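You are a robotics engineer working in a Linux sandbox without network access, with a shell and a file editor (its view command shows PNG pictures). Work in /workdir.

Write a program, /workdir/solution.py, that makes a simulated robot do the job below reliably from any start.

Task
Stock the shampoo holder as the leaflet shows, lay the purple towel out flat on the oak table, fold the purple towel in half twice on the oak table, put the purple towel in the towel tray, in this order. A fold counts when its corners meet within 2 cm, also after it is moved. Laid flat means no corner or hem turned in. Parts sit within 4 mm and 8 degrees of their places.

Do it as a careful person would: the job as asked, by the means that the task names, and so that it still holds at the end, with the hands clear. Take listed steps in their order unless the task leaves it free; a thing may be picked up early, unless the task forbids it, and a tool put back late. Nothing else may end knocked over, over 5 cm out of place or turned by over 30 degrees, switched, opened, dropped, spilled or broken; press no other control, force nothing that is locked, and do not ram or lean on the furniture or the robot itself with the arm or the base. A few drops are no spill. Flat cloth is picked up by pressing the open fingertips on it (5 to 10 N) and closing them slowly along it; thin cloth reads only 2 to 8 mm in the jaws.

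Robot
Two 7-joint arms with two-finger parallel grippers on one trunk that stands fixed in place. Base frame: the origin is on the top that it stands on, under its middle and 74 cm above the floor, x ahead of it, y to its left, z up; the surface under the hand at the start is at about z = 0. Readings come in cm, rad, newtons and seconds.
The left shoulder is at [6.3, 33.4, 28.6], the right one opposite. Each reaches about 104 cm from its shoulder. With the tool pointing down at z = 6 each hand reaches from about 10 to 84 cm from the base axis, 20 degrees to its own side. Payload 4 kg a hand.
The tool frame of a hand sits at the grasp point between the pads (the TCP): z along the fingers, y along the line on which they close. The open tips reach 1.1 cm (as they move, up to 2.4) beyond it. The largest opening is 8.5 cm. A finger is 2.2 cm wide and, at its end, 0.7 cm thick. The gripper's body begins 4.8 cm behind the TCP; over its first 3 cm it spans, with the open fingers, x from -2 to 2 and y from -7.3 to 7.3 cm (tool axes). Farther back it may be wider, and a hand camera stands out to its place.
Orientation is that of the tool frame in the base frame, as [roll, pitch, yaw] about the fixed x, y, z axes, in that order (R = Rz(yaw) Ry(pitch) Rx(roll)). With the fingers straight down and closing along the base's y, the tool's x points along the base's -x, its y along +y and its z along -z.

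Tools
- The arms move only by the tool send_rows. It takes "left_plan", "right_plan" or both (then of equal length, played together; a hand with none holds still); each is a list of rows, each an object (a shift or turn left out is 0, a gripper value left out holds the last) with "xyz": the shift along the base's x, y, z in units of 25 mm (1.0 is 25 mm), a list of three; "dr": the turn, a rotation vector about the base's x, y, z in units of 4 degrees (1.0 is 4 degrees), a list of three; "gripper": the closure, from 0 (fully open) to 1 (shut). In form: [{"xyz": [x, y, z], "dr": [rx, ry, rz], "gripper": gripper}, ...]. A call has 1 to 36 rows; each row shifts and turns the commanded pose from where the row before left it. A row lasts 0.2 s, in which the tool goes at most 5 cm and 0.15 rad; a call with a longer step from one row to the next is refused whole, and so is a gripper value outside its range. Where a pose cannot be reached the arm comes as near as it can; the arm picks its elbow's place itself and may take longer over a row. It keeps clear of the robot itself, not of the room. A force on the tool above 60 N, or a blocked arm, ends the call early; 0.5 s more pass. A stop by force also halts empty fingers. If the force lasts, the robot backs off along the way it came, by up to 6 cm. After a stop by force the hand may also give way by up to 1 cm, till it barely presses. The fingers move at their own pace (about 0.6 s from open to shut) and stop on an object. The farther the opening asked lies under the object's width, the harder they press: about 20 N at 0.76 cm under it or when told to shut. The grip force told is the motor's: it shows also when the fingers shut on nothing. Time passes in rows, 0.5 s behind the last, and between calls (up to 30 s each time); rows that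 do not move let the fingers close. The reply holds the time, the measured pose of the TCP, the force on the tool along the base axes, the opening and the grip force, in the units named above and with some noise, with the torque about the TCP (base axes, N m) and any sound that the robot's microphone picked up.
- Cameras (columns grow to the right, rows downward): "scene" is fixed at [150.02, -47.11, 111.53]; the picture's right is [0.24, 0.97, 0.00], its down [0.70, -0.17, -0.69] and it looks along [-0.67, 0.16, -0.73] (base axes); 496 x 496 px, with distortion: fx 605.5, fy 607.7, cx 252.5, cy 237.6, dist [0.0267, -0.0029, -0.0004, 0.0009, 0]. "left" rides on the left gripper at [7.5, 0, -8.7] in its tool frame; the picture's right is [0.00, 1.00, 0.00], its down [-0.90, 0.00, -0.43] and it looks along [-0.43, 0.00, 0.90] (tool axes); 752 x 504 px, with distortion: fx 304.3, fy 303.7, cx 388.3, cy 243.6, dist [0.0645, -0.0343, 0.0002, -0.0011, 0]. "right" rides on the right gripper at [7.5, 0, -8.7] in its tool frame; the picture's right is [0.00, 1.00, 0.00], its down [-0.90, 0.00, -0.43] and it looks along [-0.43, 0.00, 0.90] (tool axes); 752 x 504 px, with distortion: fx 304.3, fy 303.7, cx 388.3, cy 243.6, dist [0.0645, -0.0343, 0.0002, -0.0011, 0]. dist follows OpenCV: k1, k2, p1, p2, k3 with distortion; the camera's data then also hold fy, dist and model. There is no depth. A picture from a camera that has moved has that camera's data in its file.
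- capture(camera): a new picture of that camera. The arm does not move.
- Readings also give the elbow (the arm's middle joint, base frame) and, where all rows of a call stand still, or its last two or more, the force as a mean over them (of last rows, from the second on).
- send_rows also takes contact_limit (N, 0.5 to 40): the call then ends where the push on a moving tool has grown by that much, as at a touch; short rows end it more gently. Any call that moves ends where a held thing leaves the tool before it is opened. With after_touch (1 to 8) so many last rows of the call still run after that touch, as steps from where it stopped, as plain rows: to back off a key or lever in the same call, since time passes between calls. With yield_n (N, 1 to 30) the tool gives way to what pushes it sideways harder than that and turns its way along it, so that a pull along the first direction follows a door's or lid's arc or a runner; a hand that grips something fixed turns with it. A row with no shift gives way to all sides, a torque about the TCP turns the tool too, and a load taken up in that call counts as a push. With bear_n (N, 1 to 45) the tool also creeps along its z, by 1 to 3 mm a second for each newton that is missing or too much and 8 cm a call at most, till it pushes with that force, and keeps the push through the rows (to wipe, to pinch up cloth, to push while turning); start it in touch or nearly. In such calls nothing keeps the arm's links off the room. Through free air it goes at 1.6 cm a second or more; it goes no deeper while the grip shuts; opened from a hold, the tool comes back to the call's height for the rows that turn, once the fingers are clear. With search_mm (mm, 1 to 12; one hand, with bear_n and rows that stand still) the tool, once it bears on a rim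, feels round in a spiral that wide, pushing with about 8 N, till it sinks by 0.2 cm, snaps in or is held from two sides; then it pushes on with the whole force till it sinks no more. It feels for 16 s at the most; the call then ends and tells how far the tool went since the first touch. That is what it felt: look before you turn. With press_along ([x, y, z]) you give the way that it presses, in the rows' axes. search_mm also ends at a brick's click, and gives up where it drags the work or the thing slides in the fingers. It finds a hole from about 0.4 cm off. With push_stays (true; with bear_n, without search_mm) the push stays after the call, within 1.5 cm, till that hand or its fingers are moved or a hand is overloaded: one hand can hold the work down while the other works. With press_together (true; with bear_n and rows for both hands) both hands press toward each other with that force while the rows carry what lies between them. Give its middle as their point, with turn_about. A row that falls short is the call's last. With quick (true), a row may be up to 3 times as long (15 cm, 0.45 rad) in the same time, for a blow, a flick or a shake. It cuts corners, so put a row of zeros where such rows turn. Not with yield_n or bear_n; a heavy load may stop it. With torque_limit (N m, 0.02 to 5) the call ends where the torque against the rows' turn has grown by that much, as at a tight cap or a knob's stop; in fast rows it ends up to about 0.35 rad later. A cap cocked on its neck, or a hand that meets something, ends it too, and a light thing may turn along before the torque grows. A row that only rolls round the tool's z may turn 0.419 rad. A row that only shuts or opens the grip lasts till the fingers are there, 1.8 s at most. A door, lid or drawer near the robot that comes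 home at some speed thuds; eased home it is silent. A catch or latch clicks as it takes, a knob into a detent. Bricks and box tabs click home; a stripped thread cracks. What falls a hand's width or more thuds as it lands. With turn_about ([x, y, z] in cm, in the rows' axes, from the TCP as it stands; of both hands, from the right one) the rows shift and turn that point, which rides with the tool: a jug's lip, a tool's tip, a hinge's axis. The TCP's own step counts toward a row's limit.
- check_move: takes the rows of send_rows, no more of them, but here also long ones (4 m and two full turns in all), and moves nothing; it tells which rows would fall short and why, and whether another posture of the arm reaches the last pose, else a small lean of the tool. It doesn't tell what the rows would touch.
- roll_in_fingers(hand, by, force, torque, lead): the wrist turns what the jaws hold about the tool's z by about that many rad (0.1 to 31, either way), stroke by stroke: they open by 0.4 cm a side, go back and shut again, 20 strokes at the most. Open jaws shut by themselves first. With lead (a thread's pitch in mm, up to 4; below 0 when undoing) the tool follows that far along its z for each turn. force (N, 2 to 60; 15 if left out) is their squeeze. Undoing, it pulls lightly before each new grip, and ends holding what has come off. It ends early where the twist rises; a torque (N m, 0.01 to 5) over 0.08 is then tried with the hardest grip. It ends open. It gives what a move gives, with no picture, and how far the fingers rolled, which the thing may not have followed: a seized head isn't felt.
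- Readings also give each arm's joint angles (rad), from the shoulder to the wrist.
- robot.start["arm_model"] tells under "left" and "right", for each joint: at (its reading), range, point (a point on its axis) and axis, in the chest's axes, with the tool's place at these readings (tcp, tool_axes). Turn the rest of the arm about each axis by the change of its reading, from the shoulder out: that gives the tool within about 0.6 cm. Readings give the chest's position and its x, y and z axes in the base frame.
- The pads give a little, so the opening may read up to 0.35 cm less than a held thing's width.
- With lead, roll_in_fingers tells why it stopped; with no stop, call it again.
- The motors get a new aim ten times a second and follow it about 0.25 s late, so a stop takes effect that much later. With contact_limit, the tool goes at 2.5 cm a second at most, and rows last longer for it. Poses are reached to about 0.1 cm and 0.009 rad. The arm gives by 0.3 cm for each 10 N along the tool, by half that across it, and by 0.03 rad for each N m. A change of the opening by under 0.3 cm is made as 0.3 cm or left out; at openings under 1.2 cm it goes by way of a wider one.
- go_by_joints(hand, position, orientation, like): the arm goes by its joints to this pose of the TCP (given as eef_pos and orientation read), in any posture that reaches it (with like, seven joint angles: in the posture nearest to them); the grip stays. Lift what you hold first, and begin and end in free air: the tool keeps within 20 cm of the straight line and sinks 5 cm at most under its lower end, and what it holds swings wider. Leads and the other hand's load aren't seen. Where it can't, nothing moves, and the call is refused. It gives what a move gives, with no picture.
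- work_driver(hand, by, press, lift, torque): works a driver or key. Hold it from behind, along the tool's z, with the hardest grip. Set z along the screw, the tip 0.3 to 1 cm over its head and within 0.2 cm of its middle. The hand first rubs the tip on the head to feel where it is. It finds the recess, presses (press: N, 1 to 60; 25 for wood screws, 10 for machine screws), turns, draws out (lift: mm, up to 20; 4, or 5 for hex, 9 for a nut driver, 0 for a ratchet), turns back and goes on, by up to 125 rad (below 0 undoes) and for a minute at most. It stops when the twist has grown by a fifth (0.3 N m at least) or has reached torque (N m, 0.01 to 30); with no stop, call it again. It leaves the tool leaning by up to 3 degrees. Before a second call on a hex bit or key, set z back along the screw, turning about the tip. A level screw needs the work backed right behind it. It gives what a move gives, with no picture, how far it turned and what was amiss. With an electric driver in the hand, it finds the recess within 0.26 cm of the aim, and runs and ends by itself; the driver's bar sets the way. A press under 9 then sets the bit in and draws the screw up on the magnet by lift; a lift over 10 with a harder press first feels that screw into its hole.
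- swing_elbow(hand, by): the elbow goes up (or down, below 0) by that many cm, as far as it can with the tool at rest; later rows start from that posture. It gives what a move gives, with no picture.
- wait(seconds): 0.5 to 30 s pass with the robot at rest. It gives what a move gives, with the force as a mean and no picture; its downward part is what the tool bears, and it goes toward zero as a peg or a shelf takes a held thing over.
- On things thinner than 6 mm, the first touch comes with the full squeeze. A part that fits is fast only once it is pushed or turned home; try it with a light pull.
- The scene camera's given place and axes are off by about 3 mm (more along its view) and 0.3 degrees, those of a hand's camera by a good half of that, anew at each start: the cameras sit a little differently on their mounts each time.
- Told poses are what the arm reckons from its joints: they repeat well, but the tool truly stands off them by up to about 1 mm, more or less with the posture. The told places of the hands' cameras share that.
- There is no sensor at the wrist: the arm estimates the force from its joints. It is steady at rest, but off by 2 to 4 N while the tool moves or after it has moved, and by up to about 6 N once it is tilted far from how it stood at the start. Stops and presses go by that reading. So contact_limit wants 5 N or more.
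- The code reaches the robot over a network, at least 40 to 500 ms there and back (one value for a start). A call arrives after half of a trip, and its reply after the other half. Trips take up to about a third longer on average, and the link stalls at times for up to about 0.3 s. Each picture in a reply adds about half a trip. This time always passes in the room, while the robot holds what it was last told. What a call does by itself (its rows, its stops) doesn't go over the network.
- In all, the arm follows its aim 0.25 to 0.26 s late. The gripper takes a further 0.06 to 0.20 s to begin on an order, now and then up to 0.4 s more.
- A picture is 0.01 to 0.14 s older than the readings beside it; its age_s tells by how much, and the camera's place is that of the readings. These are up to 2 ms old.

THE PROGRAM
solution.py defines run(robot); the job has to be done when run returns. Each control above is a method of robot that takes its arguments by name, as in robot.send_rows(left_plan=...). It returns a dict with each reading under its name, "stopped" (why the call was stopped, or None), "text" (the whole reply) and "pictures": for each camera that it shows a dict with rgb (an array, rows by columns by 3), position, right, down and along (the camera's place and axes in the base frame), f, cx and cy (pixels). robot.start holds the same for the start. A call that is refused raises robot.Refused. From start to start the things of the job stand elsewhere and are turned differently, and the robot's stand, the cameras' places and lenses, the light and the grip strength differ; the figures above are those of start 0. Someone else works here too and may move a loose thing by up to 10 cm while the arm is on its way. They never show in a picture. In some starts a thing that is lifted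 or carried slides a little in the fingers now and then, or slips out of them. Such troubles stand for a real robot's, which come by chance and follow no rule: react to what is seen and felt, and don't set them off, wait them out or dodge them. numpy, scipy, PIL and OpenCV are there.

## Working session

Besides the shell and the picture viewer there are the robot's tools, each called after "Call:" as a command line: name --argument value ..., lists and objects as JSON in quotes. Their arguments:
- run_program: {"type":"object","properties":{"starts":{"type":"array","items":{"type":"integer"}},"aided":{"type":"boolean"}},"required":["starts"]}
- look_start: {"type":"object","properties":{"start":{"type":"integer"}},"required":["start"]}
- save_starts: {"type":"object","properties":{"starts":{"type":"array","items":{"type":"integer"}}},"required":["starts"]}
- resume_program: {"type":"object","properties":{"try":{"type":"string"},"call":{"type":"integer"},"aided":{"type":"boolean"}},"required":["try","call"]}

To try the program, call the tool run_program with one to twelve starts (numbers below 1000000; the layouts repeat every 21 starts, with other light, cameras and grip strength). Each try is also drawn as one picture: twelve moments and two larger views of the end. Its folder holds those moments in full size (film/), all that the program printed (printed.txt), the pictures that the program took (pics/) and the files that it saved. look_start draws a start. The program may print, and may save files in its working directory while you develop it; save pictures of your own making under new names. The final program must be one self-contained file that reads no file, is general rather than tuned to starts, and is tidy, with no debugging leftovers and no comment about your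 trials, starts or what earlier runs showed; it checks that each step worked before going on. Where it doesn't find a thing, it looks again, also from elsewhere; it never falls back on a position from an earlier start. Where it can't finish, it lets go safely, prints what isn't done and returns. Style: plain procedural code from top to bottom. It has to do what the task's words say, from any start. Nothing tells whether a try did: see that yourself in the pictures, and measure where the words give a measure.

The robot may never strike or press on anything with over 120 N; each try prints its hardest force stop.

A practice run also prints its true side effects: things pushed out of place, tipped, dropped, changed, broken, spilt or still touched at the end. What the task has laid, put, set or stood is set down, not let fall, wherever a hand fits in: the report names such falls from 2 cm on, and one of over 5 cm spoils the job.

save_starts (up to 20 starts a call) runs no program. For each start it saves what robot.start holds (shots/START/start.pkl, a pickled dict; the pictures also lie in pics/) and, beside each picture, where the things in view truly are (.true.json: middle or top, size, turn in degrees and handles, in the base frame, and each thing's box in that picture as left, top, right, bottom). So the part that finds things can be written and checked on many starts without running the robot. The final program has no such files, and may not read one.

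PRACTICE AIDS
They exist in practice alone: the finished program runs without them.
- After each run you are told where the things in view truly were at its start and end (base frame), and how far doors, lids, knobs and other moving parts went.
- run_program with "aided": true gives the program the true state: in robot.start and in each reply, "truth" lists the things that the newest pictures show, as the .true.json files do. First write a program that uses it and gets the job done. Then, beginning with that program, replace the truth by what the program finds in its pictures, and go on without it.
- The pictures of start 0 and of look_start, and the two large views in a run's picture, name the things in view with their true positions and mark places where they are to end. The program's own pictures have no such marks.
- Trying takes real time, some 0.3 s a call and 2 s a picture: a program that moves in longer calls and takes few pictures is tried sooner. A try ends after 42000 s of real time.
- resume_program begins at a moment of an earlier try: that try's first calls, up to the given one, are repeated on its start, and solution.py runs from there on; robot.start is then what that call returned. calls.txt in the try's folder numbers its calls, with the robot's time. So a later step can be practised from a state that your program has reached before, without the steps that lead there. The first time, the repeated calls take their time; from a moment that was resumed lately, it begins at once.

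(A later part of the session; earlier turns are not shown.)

View /workdir/v/m0.png

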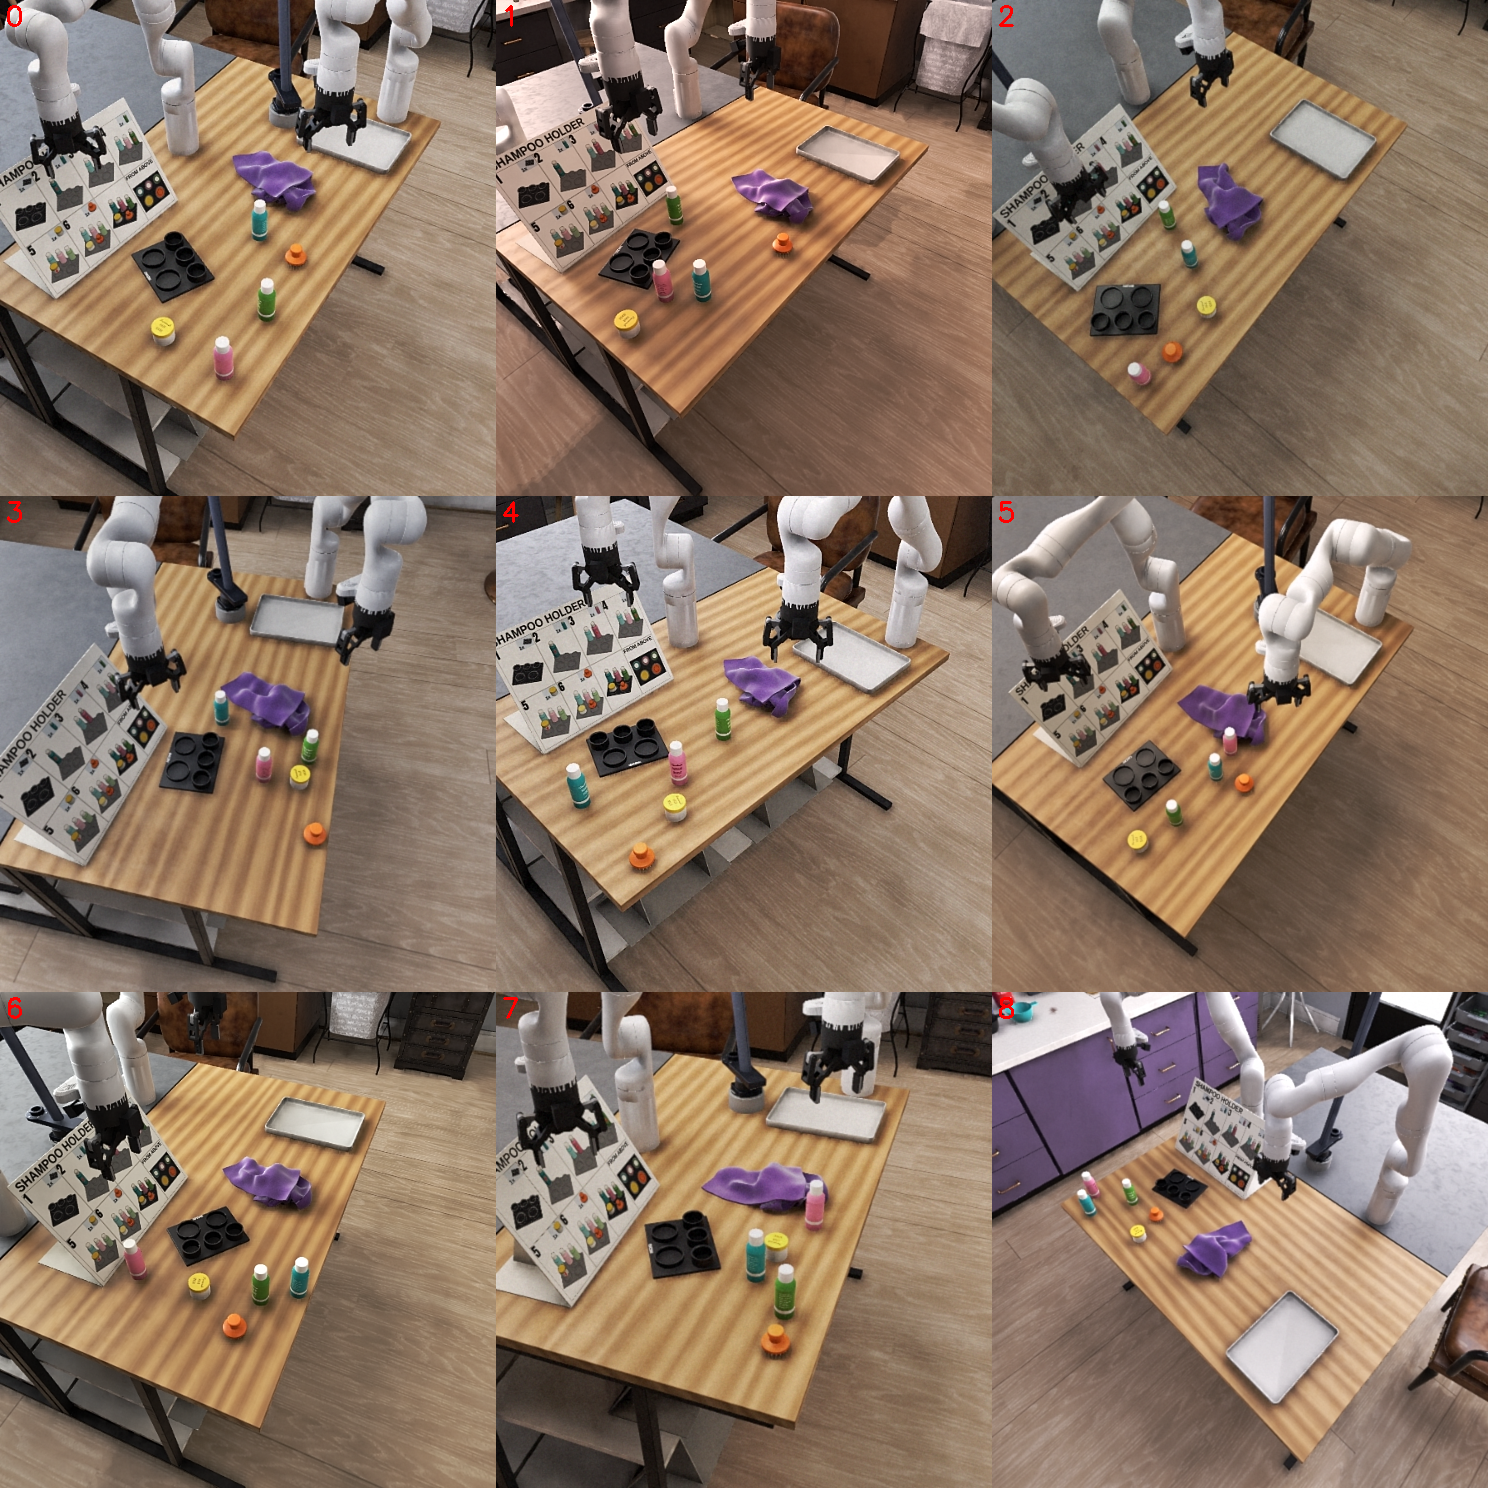

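View /workdir/v/m1.png

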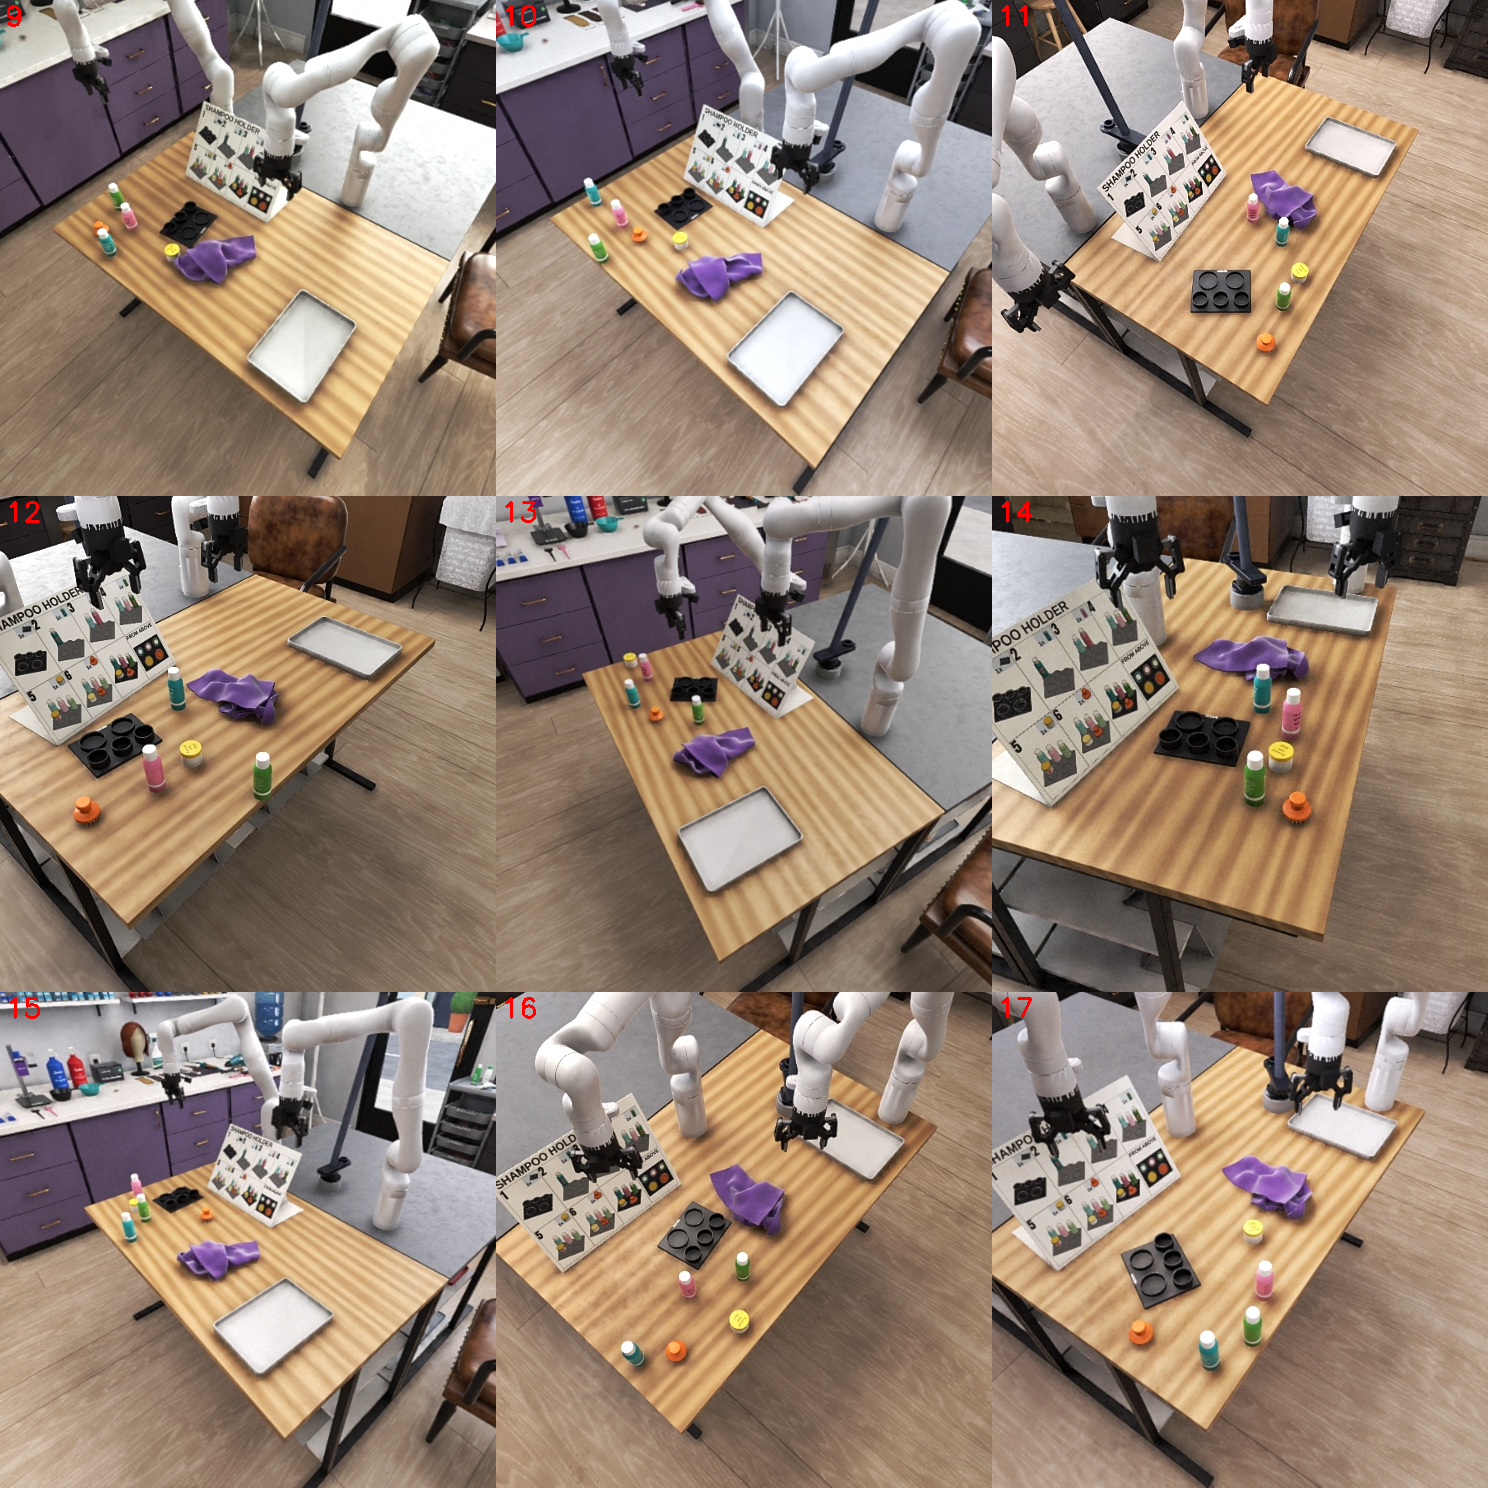

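```bash
cd /workdir; cat > tab.py <<'E'
import json,pickle,numpy as np,glob
def truth(s):
    d={}
    for c in ('scene','left','right'):
        for t in json.load(open(f'shots/{s}/pics/000_{c}.true.json'))['things']:
            d.setdefault(t['name'],t)
    return d
if __name__=='__main__':
  for s in range(0,23):
    d=truth(s); st=pickle.load(open(f'shots/{s}/start.pkl','rb'))
    print('==',s,'L',st['left_eef_pos'],'R',st['right_eef_pos'],'cam',st['pictures']['scene']['position'], st['pictures']['scene']['rgb'].shape, st['pictures']['left']['f'])
    print('   ',' | '.join(f"{k.replace('shampoo holder','H').replace('small ','').replace('scalp ','')[:9]} {(v.get('centre') or v.get('top'))[:2]} {v.get('yaw','')}" for k,v in d.items()))
    t=d['purple towel']; print('    ',t['own_corners'],t['top_z'],t['lies_open'])
  for s in (1,2): print([v for k,v in truth(s).items() if 'tray' in k or 'table' in k])
E
python3 tab.py
```

```text
== 0 L [53.91, -7.05, 32.29] R [44.78, -60.47, 28.3] cam [150.02 -47.11 111.53] (496, 496, 3) 304.3
    H [52.1, -43.3] 18.0 | shampoo b [47.0, -20.2] -91.0 | rinse bot [83.6, -37.1] -33.0 | tonic bot [71.3, -24.8] -2.0 | mask tub [71.7, -48.1] 42.0 | brush [57.2, -13.7] 52.0 | purple to [29.9, -10.4]  | oak table [28.8, -22.1] 135.0 | H leaflet [34.9, -60.6] 129.0
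     [[32.3, -7.9, 0.3], [40.0, -11.4, 2.7], [38.8, -13.5, 4.5], [15.0, -20.2, 0.8]] 6.4 0.31
== 1 L [50.93, 19.06, 27.69] R [49.5, -22.52, 31.61] cam [118.4  -68.63  79.67] (496, 496, 3) 304.3
    H [50.1, -29.2] -70.0 | shampoo b [71.2, -28.0] 10.0 | rinse bot [64.3, -33.6] 174.0 | tonic bot [46.9, -13.5] 113.0 | mask tub [64.9, -45.0] -85.0 | brush [76.7, -3.6] -68.0 | purple to [64.3, 11.5]  | oak table [49.8, 9.0] 90.0 | towel tra [68.0, 45.5] 90.0 | H leaflet [27.8, -25.0] 94.0
     [[67.2, 12.3, 0.3], [72.4, 5.2, 2.8], [70.3, 4.5, 4.1], [46.3, 11.0, 0.7]] 5.9 0.31
== 2 L [45.5, 29.72, 27.53] R [43.59, -14.72, 25.92] cam [105.69 -34.85 114.24] (496, 496, 3) 304.3
    H [57.8, -24.8] -141.0 | shampoo b [62.6, -3.7] 175.0 | rinse bot [73.7, -34.7] -20.0 | tonic bot [49.6, 1.6] -165.0 | mask tub [75.1, -11.6] 146.0 | brush [75.5, -25.8] 100.0 | purple to [59.7, 17.1]  | oak table [49.8, 19.0] 90.0 | towel tra [68.0, 55.5] 90.0 | H leaflet [33.6, -8.6] 92.0
     [[63.6, 16.7, 0.3], [65.7, 8.3, 2.5], [63.6, 8.0, 3.9], [42.9, 22.4, 0.7]] 6.6 0.29
== 3 L [57.55, 1.5, 27.0] R [44.3, -44.39, 27.66] cam [110.07 -62.27 101.33] (496, 496, 3) 304.3
    H [46.1, -39.5] -41.0 | shampoo b [38.4, -26.0] -22.0 | rinse bot [59.9, -26.4] -144.0 | tonic bot [61.8, -13.5] 25.0 | mask tub [66.1, -19.7] 158.0 | brush [80.1, -25.5] -63.0 | purple to [42.6, -11.6]  | oak table [28.8, -22.1] 135.0 | towel tra [15.9, 16.6] 135.0 | H leaflet [37.4, -62.5] 127.0
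     [[45.6, -9.1, 0.3], [53.1, -13.7, 3.4], [51.7, -15.4, 4.5], [27.6, -20.3, 0.7]] 5.9 0.29
== 4 L [54.26, -2.79, 28.46] R [37.26, -45.51, 31.75] cam [163.02 -13.38 106.49] (496, 496, 3) 304.3
    H [53.7, -43.2] 114.0 | shampoo b [71.2, -51.0] 157.0 | rinse bot [64.2, -29.4] 90.0 | tonic bot [49.0, -19.5] 161.0 | mask tub [74.4, -29.4] 27.0 | brush [87.2, -35.2] -8.0 | purple to [31.1, -8.4]  | oak table [28.8, -22.1] 135.0 | towel tra [15.9, 16.6] 135.0 | H leaflet [34.3, -55.6] 136.0
     [[32.5, -5.5, 0.3], [42.4, -7.3, 1.8], [40.6, -9.4, 3.8], [17.7, -20.4, 0.8]] 6.5 0.28
== 5 L [53.75, -8.44, 30.96] R [40.37, -58.63, 31.41] cam [120.96 -27.28 142.55] (496, 496, 3) 304.3
    H [52.4, -45.7] -53.0 | shampoo b [55.8, -24.9] 27.0 | rinse bot [48.6, -19.8] -9.0 | tonic bot [67.2, -37.4] -55.0 | mask tub [72.4, -47.6] -179.0 | brush [59.9, -17.5] -56.0 | purple to [38.2, -17.8]  | oak table [28.8, -22.1] 135.0 | towel tra [15.9, 16.6] 135.0 | H leaflet [26.0, -55.1] 136.0
     [[39.0, -14.9, 0.3], [48.2, -14.0, 1.9], [47.4, -15.5, 5.0], [30.4, -33.6, 0.8]] 6.1 0.3
== 6 L [42.43, 17.67, 33.48] R [46.29, -28.49, 30.41] cam [ 97.22 -82.46  86.43] (496, 496, 3) 304.3
    H [56.6, -16.7] -129.0 | shampoo b [83.9, -24.4] 129.0 | rinse bot [46.7, -34.1] -75.0 | tonic bot [76.5, -29.5] -37.0 | mask tub [62.8, -33.1] -77.0 | brush [74.3, -39.1] -149.0 | purple to [66.2, 6.5]  | oak table [49.8, 4.0] 90.0 | towel tra [68.0, 40.5] 90.0 | H leaflet [31.5, -19.6] 90.0
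     [[69.6, 7.5, 0.3], [74.8, 0.0, 3.2], [72.4, -1.0, 4.5], [49.1, 8.1, 0.7]] 5.9 0.29
== 7 L [53.92, -6.49, 31.32] R [49.0, -58.38, 28.97] cam [154.59 -73.82  95.46] (496, 496, 3) 304.3
    H [48.9, -38.9] -13.0 | shampoo b [64.0, -28.7] 175.0 | rinse bot [55.0, -10.1] -41.0 | tonic bot [75.5, -28.4] -164.0 | mask tub [60.0, -22.0] -137.0 | brush [82.2, -33.8] 76.0 | purple to [40.6, -12.0]  | oak table [28.8, -22.1] 135.0 | towel tra [15.9, 16.6] 135.0 | H leaflet [34.7, -56.9] 136.0
     [[41.3, -8.4, 0.3], [50.4, -8.0, 2.7], [50.2, -10.1, 4.5], [31.6, -27.0, 0.7]] 6.2 0.29
== 8 L [44.18, 12.66, 28.43] R [36.34, -69.05, 23.92] cam [105.66  62.42 114.04] (496, 496, 3) 304.3
    H [49.6, -29.7] -79.0 | shampoo b [80.9, -43.6] 7.0 | rinse bot [75.0, -50.2] -126.0 | tonic bot [66.7, -37.0] 169.0 | mask tub [74.8, -21.6] -6.0 | brush [65.1, -24.4] 51.0 | purple to [61.4, 1.9]  | oak table [49.8, 4.0] 90.0 | towel tra [68.0, 40.5] 90.0 | H leaflet [26.6, -28.5] 90.0
     [[64.5, 2.7, 0.3], [70.1, -4.0, 2.2], [68.1, -4.8, 5.0], [44.0, -0.8, 0.8]] 5.9 0.31
== 9 L [48.3, 24.89, 32.14] R [44.69, -60.45, 27.12] cam [114.97  68.02 107.94] (496, 496, 3) 304.3
    H [55.1, -7.7] -173.0 | shampoo b [80.9, -20.1] 145.0 | rinse bot [68.6, -23.3] 115.0 | tonic bot [64.9, -34.2] 108.0 | mask tub [68.9, -1.9] -178.0 | brush [77.1, -29.9] 63.0 | purple to [61.9, 10.1]  | oak table [49.8, 14.0] 90.0 | towel tra [68.0, 50.5] 90.0 | H leaflet [27.1, -6.5] 90.0
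     [[65.4, 10.2, 0.3], [67.9, 2.0, 2.8], [66.5, 2.3, 4.6], [45.0, 14.5, 0.8]] 5.6 0.31
== 10 L [43.41, 15.31, 32.76] R [35.95, -69.53, 26.58] cam [111.55  61.16 102.4 ] (496, 496, 3) 304.3
    H [50.8, -27.5] 178.0 | shampoo b [71.0, -54.4] 102.0 | rinse bot [71.0, -37.8] -63.0 | tonic bot [85.0, -29.6] -78.0 | mask tub [63.1, -14.8] -160.0 | brush [70.9, -27.8] -139.0 | purple to [64.5, 3.7]  | oak table [49.8, -1.0] 90.0 | towel tra [68.0, 35.5] 90.0
     [[68.3, 3.8, 0.3], [71.1, -4.7, 3.2], [68.5, -5.1, 4.4], [47.8, 8.6, 0.7]] 5.8 0.29
== 11 L [40.74, 21.27, 33.78] R [41.42, -64.47, 31.25] cam [ 95.48 -74.82 111.48] (496, 496, 3) 304.3
    H [59.5, -30.3] -149.0 | shampoo b [66.3, -5.4] -154.0 | rinse bot [53.6, -2.2] 33.0 | tonic bot [77.1, -24.8] -65.0 | mask tub [76.9, -13.8] -24.0 | brush [78.8, -37.5] 57.0 | purple to [60.2, 8.9]  | oak table [49.8, 9.0] 90.0 | towel tra [68.0, 45.5] 90.0 | H leaflet [26.8, -11.4] 93.0
     [[63.6, 9.1, 0.3], [66.8, 1.3, 3.3], [64.2, 0.2, 4.4], [43.1, 13.9, 0.8]] 6.0 0.3
== 12 L [45.04, 9.2, 26.22] R [47.95, -25.64, 33.56] cam [126.22 -74.12  76.37] (496, 496, 3) 304.3
    H [49.7, -35.6] -96.0 | shampoo b [50.4, -16.1] -6.0 | rinse bot [67.3, -37.8] -93.0 | tonic bot [86.1, -24.5] 149.0 | mask tub [67.5, -27.4] 160.0 | brush [62.9, -52.2] -82.0 | purple to [61.7, -3.5]  | oak table [49.7, -1.0] 90.0 | towel tra [68.0, 35.5] 90.0 | H leaflet [28.3, -25.3] 96.0
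     [[64.2, -1.7, 0.3], [71.9, -8.1, 1.2], [70.1, -8.3, 4.8], [45.5, -8.7, 0.7]] 5.9 0.29
== 13 L [36.15, 10.48, 34.72] R [53.59, -23.87, 23.76] cam [92.82 90.03 95.73] (496, 496, 3) 304.3
    H [51.8, -18.1] -31.0 | shampoo b [74.7, -21.3] 55.0 | rinse bot [65.0, -33.8] 133.0 | tonic bot [58.0, -1.1] -32.0 | mask tub [67.5, -46.5] -95.0 | brush [70.4, -10.6] 153.0 | purple to [61.2, 14.9]  | oak table [49.8, 9.0] 90.0 | towel tra [68.0, 45.5] 90.0 | H leaflet [26.7, -9.9] 97.0
     [[64.0, 16.3, 0.3], [70.8, 10.0, 1.8], [69.2, 9.5, 4.8], [44.6, 10.6, 0.7]] 5.8 0.3
== 14 L [54.19, -4.13, 29.45] R [44.35, -43.67, 32.12] cam [126.31 -66.76  75.  ] (496, 496, 3) 304.3
    H [49.3, -36.4] -130.0 | shampoo b [46.3, -20.5] -17.0 | rinse bot [56.7, -19.2] 105.0 | tonic bot [69.3, -34.8] 162.0 | mask tub [63.7, -25.8] -153.0 | brush [76.0, -29.7] 150.0 | purple to [30.8, -12.0]  | oak table [28.8, -22.1] 135.0 | towel tra [15.9, 16.6] 135.0 | H leaflet [34.2, -57.1] 124.0
     [[32.0, -9.1, 0.3], [40.9, -9.1, 2.9], [40.0, -10.5, 4.4], [20.3, -26.2, 0.8]] 6.3 0.3
== 15 L [36.98, 7.3, 34.66] R [35.14, -70.13, 28.04] cam [120.35  86.44  81.09] (496, 496, 3) 304.3
    H [58.6, -35.8] 5.0 | shampoo b [86.5, -22.2] 2.0 | rinse bot [71.3, -47.3] -13.0 | tonic bot [76.7, -30.5] -22.0 | mask tub [75.8, -40.0] 119.0 | brush [57.3, -15.6] 60.0 | purple to [69.7, 7.9]  | oak table [54.8, 4.0] 90.0 | towel tra [73.0, 40.5] 90.0 | H leaflet [33.2, -15.1] 91.0
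     [[72.3, 7.9, 0.3], [76.9, -0.3, 2.6], [75.2, 0.3, 5.2], [52.4, 9.2, 0.8]] 6.1 0.31
== 16 L [37.44, -3.69, 25.91] R [44.1, -49.46, 27.74] cam [109.79 -23.69 114.86] (496, 496, 3) 304.3
    H [46.1, -33.5] -36.0 | shampoo b [79.8, -48.6] 54.0 | rinse bot [63.6, -35.4] 128.0 | tonic bot [59.7, -20.9] 178.0 | mask tub [73.2, -22.8] -41.0 | brush [79.0, -38.9] -123.0 | purple to [37.6, -15.7]  | oak table [28.8, -22.1] 135.0 | towel tra [15.9, 16.6] 135.0 | H leaflet [34.2, -59.4] 129.0
     [[38.6, -12.7, 0.3], [48.3, -13.3, 1.7], [47.3, -15.5, 4.7], [25.8, -28.4, 0.8]] 6.0 0.28
== 17 L [37.61, -1.06, 25.26] R [45.34, -55.78, 28.0] cam [124.5  -35.96  90.32] (496, 496, 3) 304.3
    H [59.2, -43.9] 17.0 | shampoo b [84.6, -35.4] -161.0 | rinse bot [70.8, -20.9] -116.0 | tonic bot [81.2, -25.8] -43.0 | mask tub [53.8, -19.9] -89.0 | brush [75.8, -49.0] -22.0 | purple to [39.3, -10.7]  | oak table [28.8, -22.1] 135.0 | towel tra [15.9, 16.6] 135.0 | H leaflet [34.3, -57.8] 130.0
     [[40.5, -8.2, 0.3], [50.1, -10.2, 2.3], [48.8, -10.6, 5.2], [28.0, -23.7, 0.8]] 5.9 0.3
== 18 L [37.6, 0.89, 26.6] R [45.17, -43.49, 33.15] cam [140.68 -29.74  77.64] (496, 496, 3) 304.3
    H [58.5, -46.9] -14.0 | shampoo b [52.6, -29.7] -66.0 | rinse bot [71.4, -17.2] -135.0 | tonic bot [48.1, -20.5] -157.0 | mask tub [57.5, -8.9] -178.0 | brush [76.1, -32.7] 74.0 | purple to [36.4, -10.1]  | oak table [28.8, -22.1] 135.0 | towel tra [15.9, 16.6] 135.0 | H leaflet [34.3, -54.0] 136.0
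     [[38.9, -8.8, 0.3], [48.5, -11.6, 3.7], [44.6, -15.1, 3.6], [19.3, -13.9, 0.7]] 6.6 0.3
== 19 L [48.12, 25.15, 28.66] R [41.14, -64.72, 28.74] cam [ 97.82 -91.86  90.17] (496, 496, 3) 304.3
    H [60.0, -21.3] 177.0 | shampoo b [76.0, -16.2] -100.0 | rinse bot [74.4, -27.1] 44.0 | tonic bot [67.9, 0.2] 43.0 | mask tub [69.7, -39.3] 120.0 | brush [85.6, -22.8] -139.0 | purple to [63.3, 19.8]  | oak table [54.8, 14.0] 90.0 | towel tra [73.0, 50.5] 90.0
     [[66.5, 21.6, 0.3], [73.1, 15.6, 2.9], [71.1, 14.3, 4.4], [46.1, 16.3, 0.8]] 6.5 0.29
== 20 L [37.68, -0.72, 25.74] R [41.78, -47.17, 28.32] cam [157.15 -76.52  92.64] (496, 496, 3) 304.3
    H [58.6, -42.7] 135.0 | shampoo b [80.1, -30.1] -129.0 | rinse bot [43.5, -26.6] -66.0 | tonic bot [73.2, -46.7] -53.0 | mask tub [70.5, -33.2] 116.0 | brush [57.6, -14.4] 43.0 | purple to [38.8, -11.8]  | oak table [28.8, -22.1] 135.0 | towel tra [15.9, 16.6] 135.0 | H leaflet [37.4, -58.8] 118.0
     [[40.4, -9.1, 0.3], [49.1, -11.0, 2.8], [48.2, -11.7, 4.3], [25.8, -23.5, 0.8]] 6.0 0.3
== 21 L [45.22, -8.26, 28.39] R [49.04, -59.55, 26.48] cam [162.07 -55.08  90.42] (496, 496, 3) 304.3
    H [52.1, -43.3] 18.0 | shampoo b [47.0, -20.2] -91.0 | rinse bot [83.6, -37.1] -33.0 | tonic bot [71.3, -24.8] -2.0 | mask tub [71.7, -48.1] 42.0 | brush [57.2, -13.7] 52.0 | purple to [29.9, -10.4]  | oak table [28.8, -22.1] 135.0 | towel tra [15.9, 16.6] 135.0 | H leaflet [34.9, -60.6] 129.0
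     [[32.3, -7.9, 0.3], [40.0, -11.4, 2.7], [38.8, -13.5, 4.5], [15.0, -20.2, 0.8]] 6.4 0.31
== 22 L [44.69, 10.99, 30.04] R [29.38, -58.77, 32.88] cam [119.45 -50.68 104.08] (496, 496, 3) 304.3
    H [50.1, -29.2] -70.0 | shampoo b [71.2, -28.0] 10.0 | rinse bot [64.3, -33.6] 174.0 | tonic bot [46.9, -13.5] 113.0 | mask tub [64.9, -45.0] -85.0 | brush [76.7, -3.6] -68.0 | purple to [64.3, 11.5]  | oak table [49.8, 9.0] 90.0 | towel tra [68.0, 45.5] 90.0 | H leaflet [27.8, -25.0] 94.0
     [[67.2, 12.3, 0.3], [72.4, 5.2, 2.8], [70.3, 4.5, 4.1], [46.3, 11.0, 0.7]] 5.9 0.31
[{'name': 'oak table', 'top': [49.8, 9.0, 0.0], 'size': [119.0, 73.5], 'yaw': 90.0}, {'name': 'towel tray', 'top': [68.0, 45.5, 0.5], 'size': [19.0, 28.0], 'yaw': 90.0}]
[{'name': 'oak table', 'top': [49.8, 19.0, 0.0], 'size': [119.0, 73.5], 'yaw': 90.0}, {'name': 'towel tray', 'top': [68.0, 55.5, 0.5], 'size': [19.0, 28.0], 'yaw': 90.0}]
```

```bash
cd /workdir; cat > lib0.py <<'E'
import numpy as np, cv2, pickle
from tab import truth
def proj(c,P):
    P=np.asarray(P,float); d=P-np.array(c['position'])
    z=d@np.array(c['along']); x=d@np.array(c['right'])/z; y=d@np.array(c['down'])/z
    k1,k2,p1,p2,k3=c['dist']; r=x*x+y*y; g=1+k1*r+k2*r*r+k3*r**3
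    return np.stack([c['f']*(x*g+2*p1*x*y+p2*(r+2*x*x))+c['cx'], c['fy']*(y*g+p1*(r+2*y*y)+2*p2*x*y)+c['cy']],-1)
def start(s): return pickle.load(open(f'shots/{s}/start.pkl','rb'))
E
python3 -c "
from lib0 import *
outs=[]
for s in [0,1,3,4,6,7,9,10,11,12,14,17,18,20,21,22]:
    st=start(s); t=truth(s).get('shampoo holder leaflet')
    if not t: continue
    c=st['pictures']['scene']; a=np.radians(t['yaw']); u=np.array([np.cos(a),np.sin(a),0]); n=np.array([np.sin(a),-np.cos(a),0])
    C=np.array(t['centre']); C[2]=0
    b=C+n*9.65; up=(-n*13.3+np.array([0,0,26.5]))/29.7
    U,V=np.meshgrid(np.linspace(-22,22,440),np.linspace(31,-1,320))
    P=b+U[...,None]*u+V[...,None]*up
    q=proj(c,P).astype(np.float32)
    o=cv2.remap(c['rgb'][...,::-1].copy(),q[...,0],q[...,1],cv2.INTER_CUBIC); cv2.putText(o,str(s),(5,25),0,0.9,(0,0,255),2); outs.append(o)
while len(outs)<16: outs.append(outs[0]*0)
cv2.imwrite('v/l.png',np.vstack([np.hstack(outs[r*4:r*4+4]) for r in range(4)]))
"
```

```text
(no output)
```

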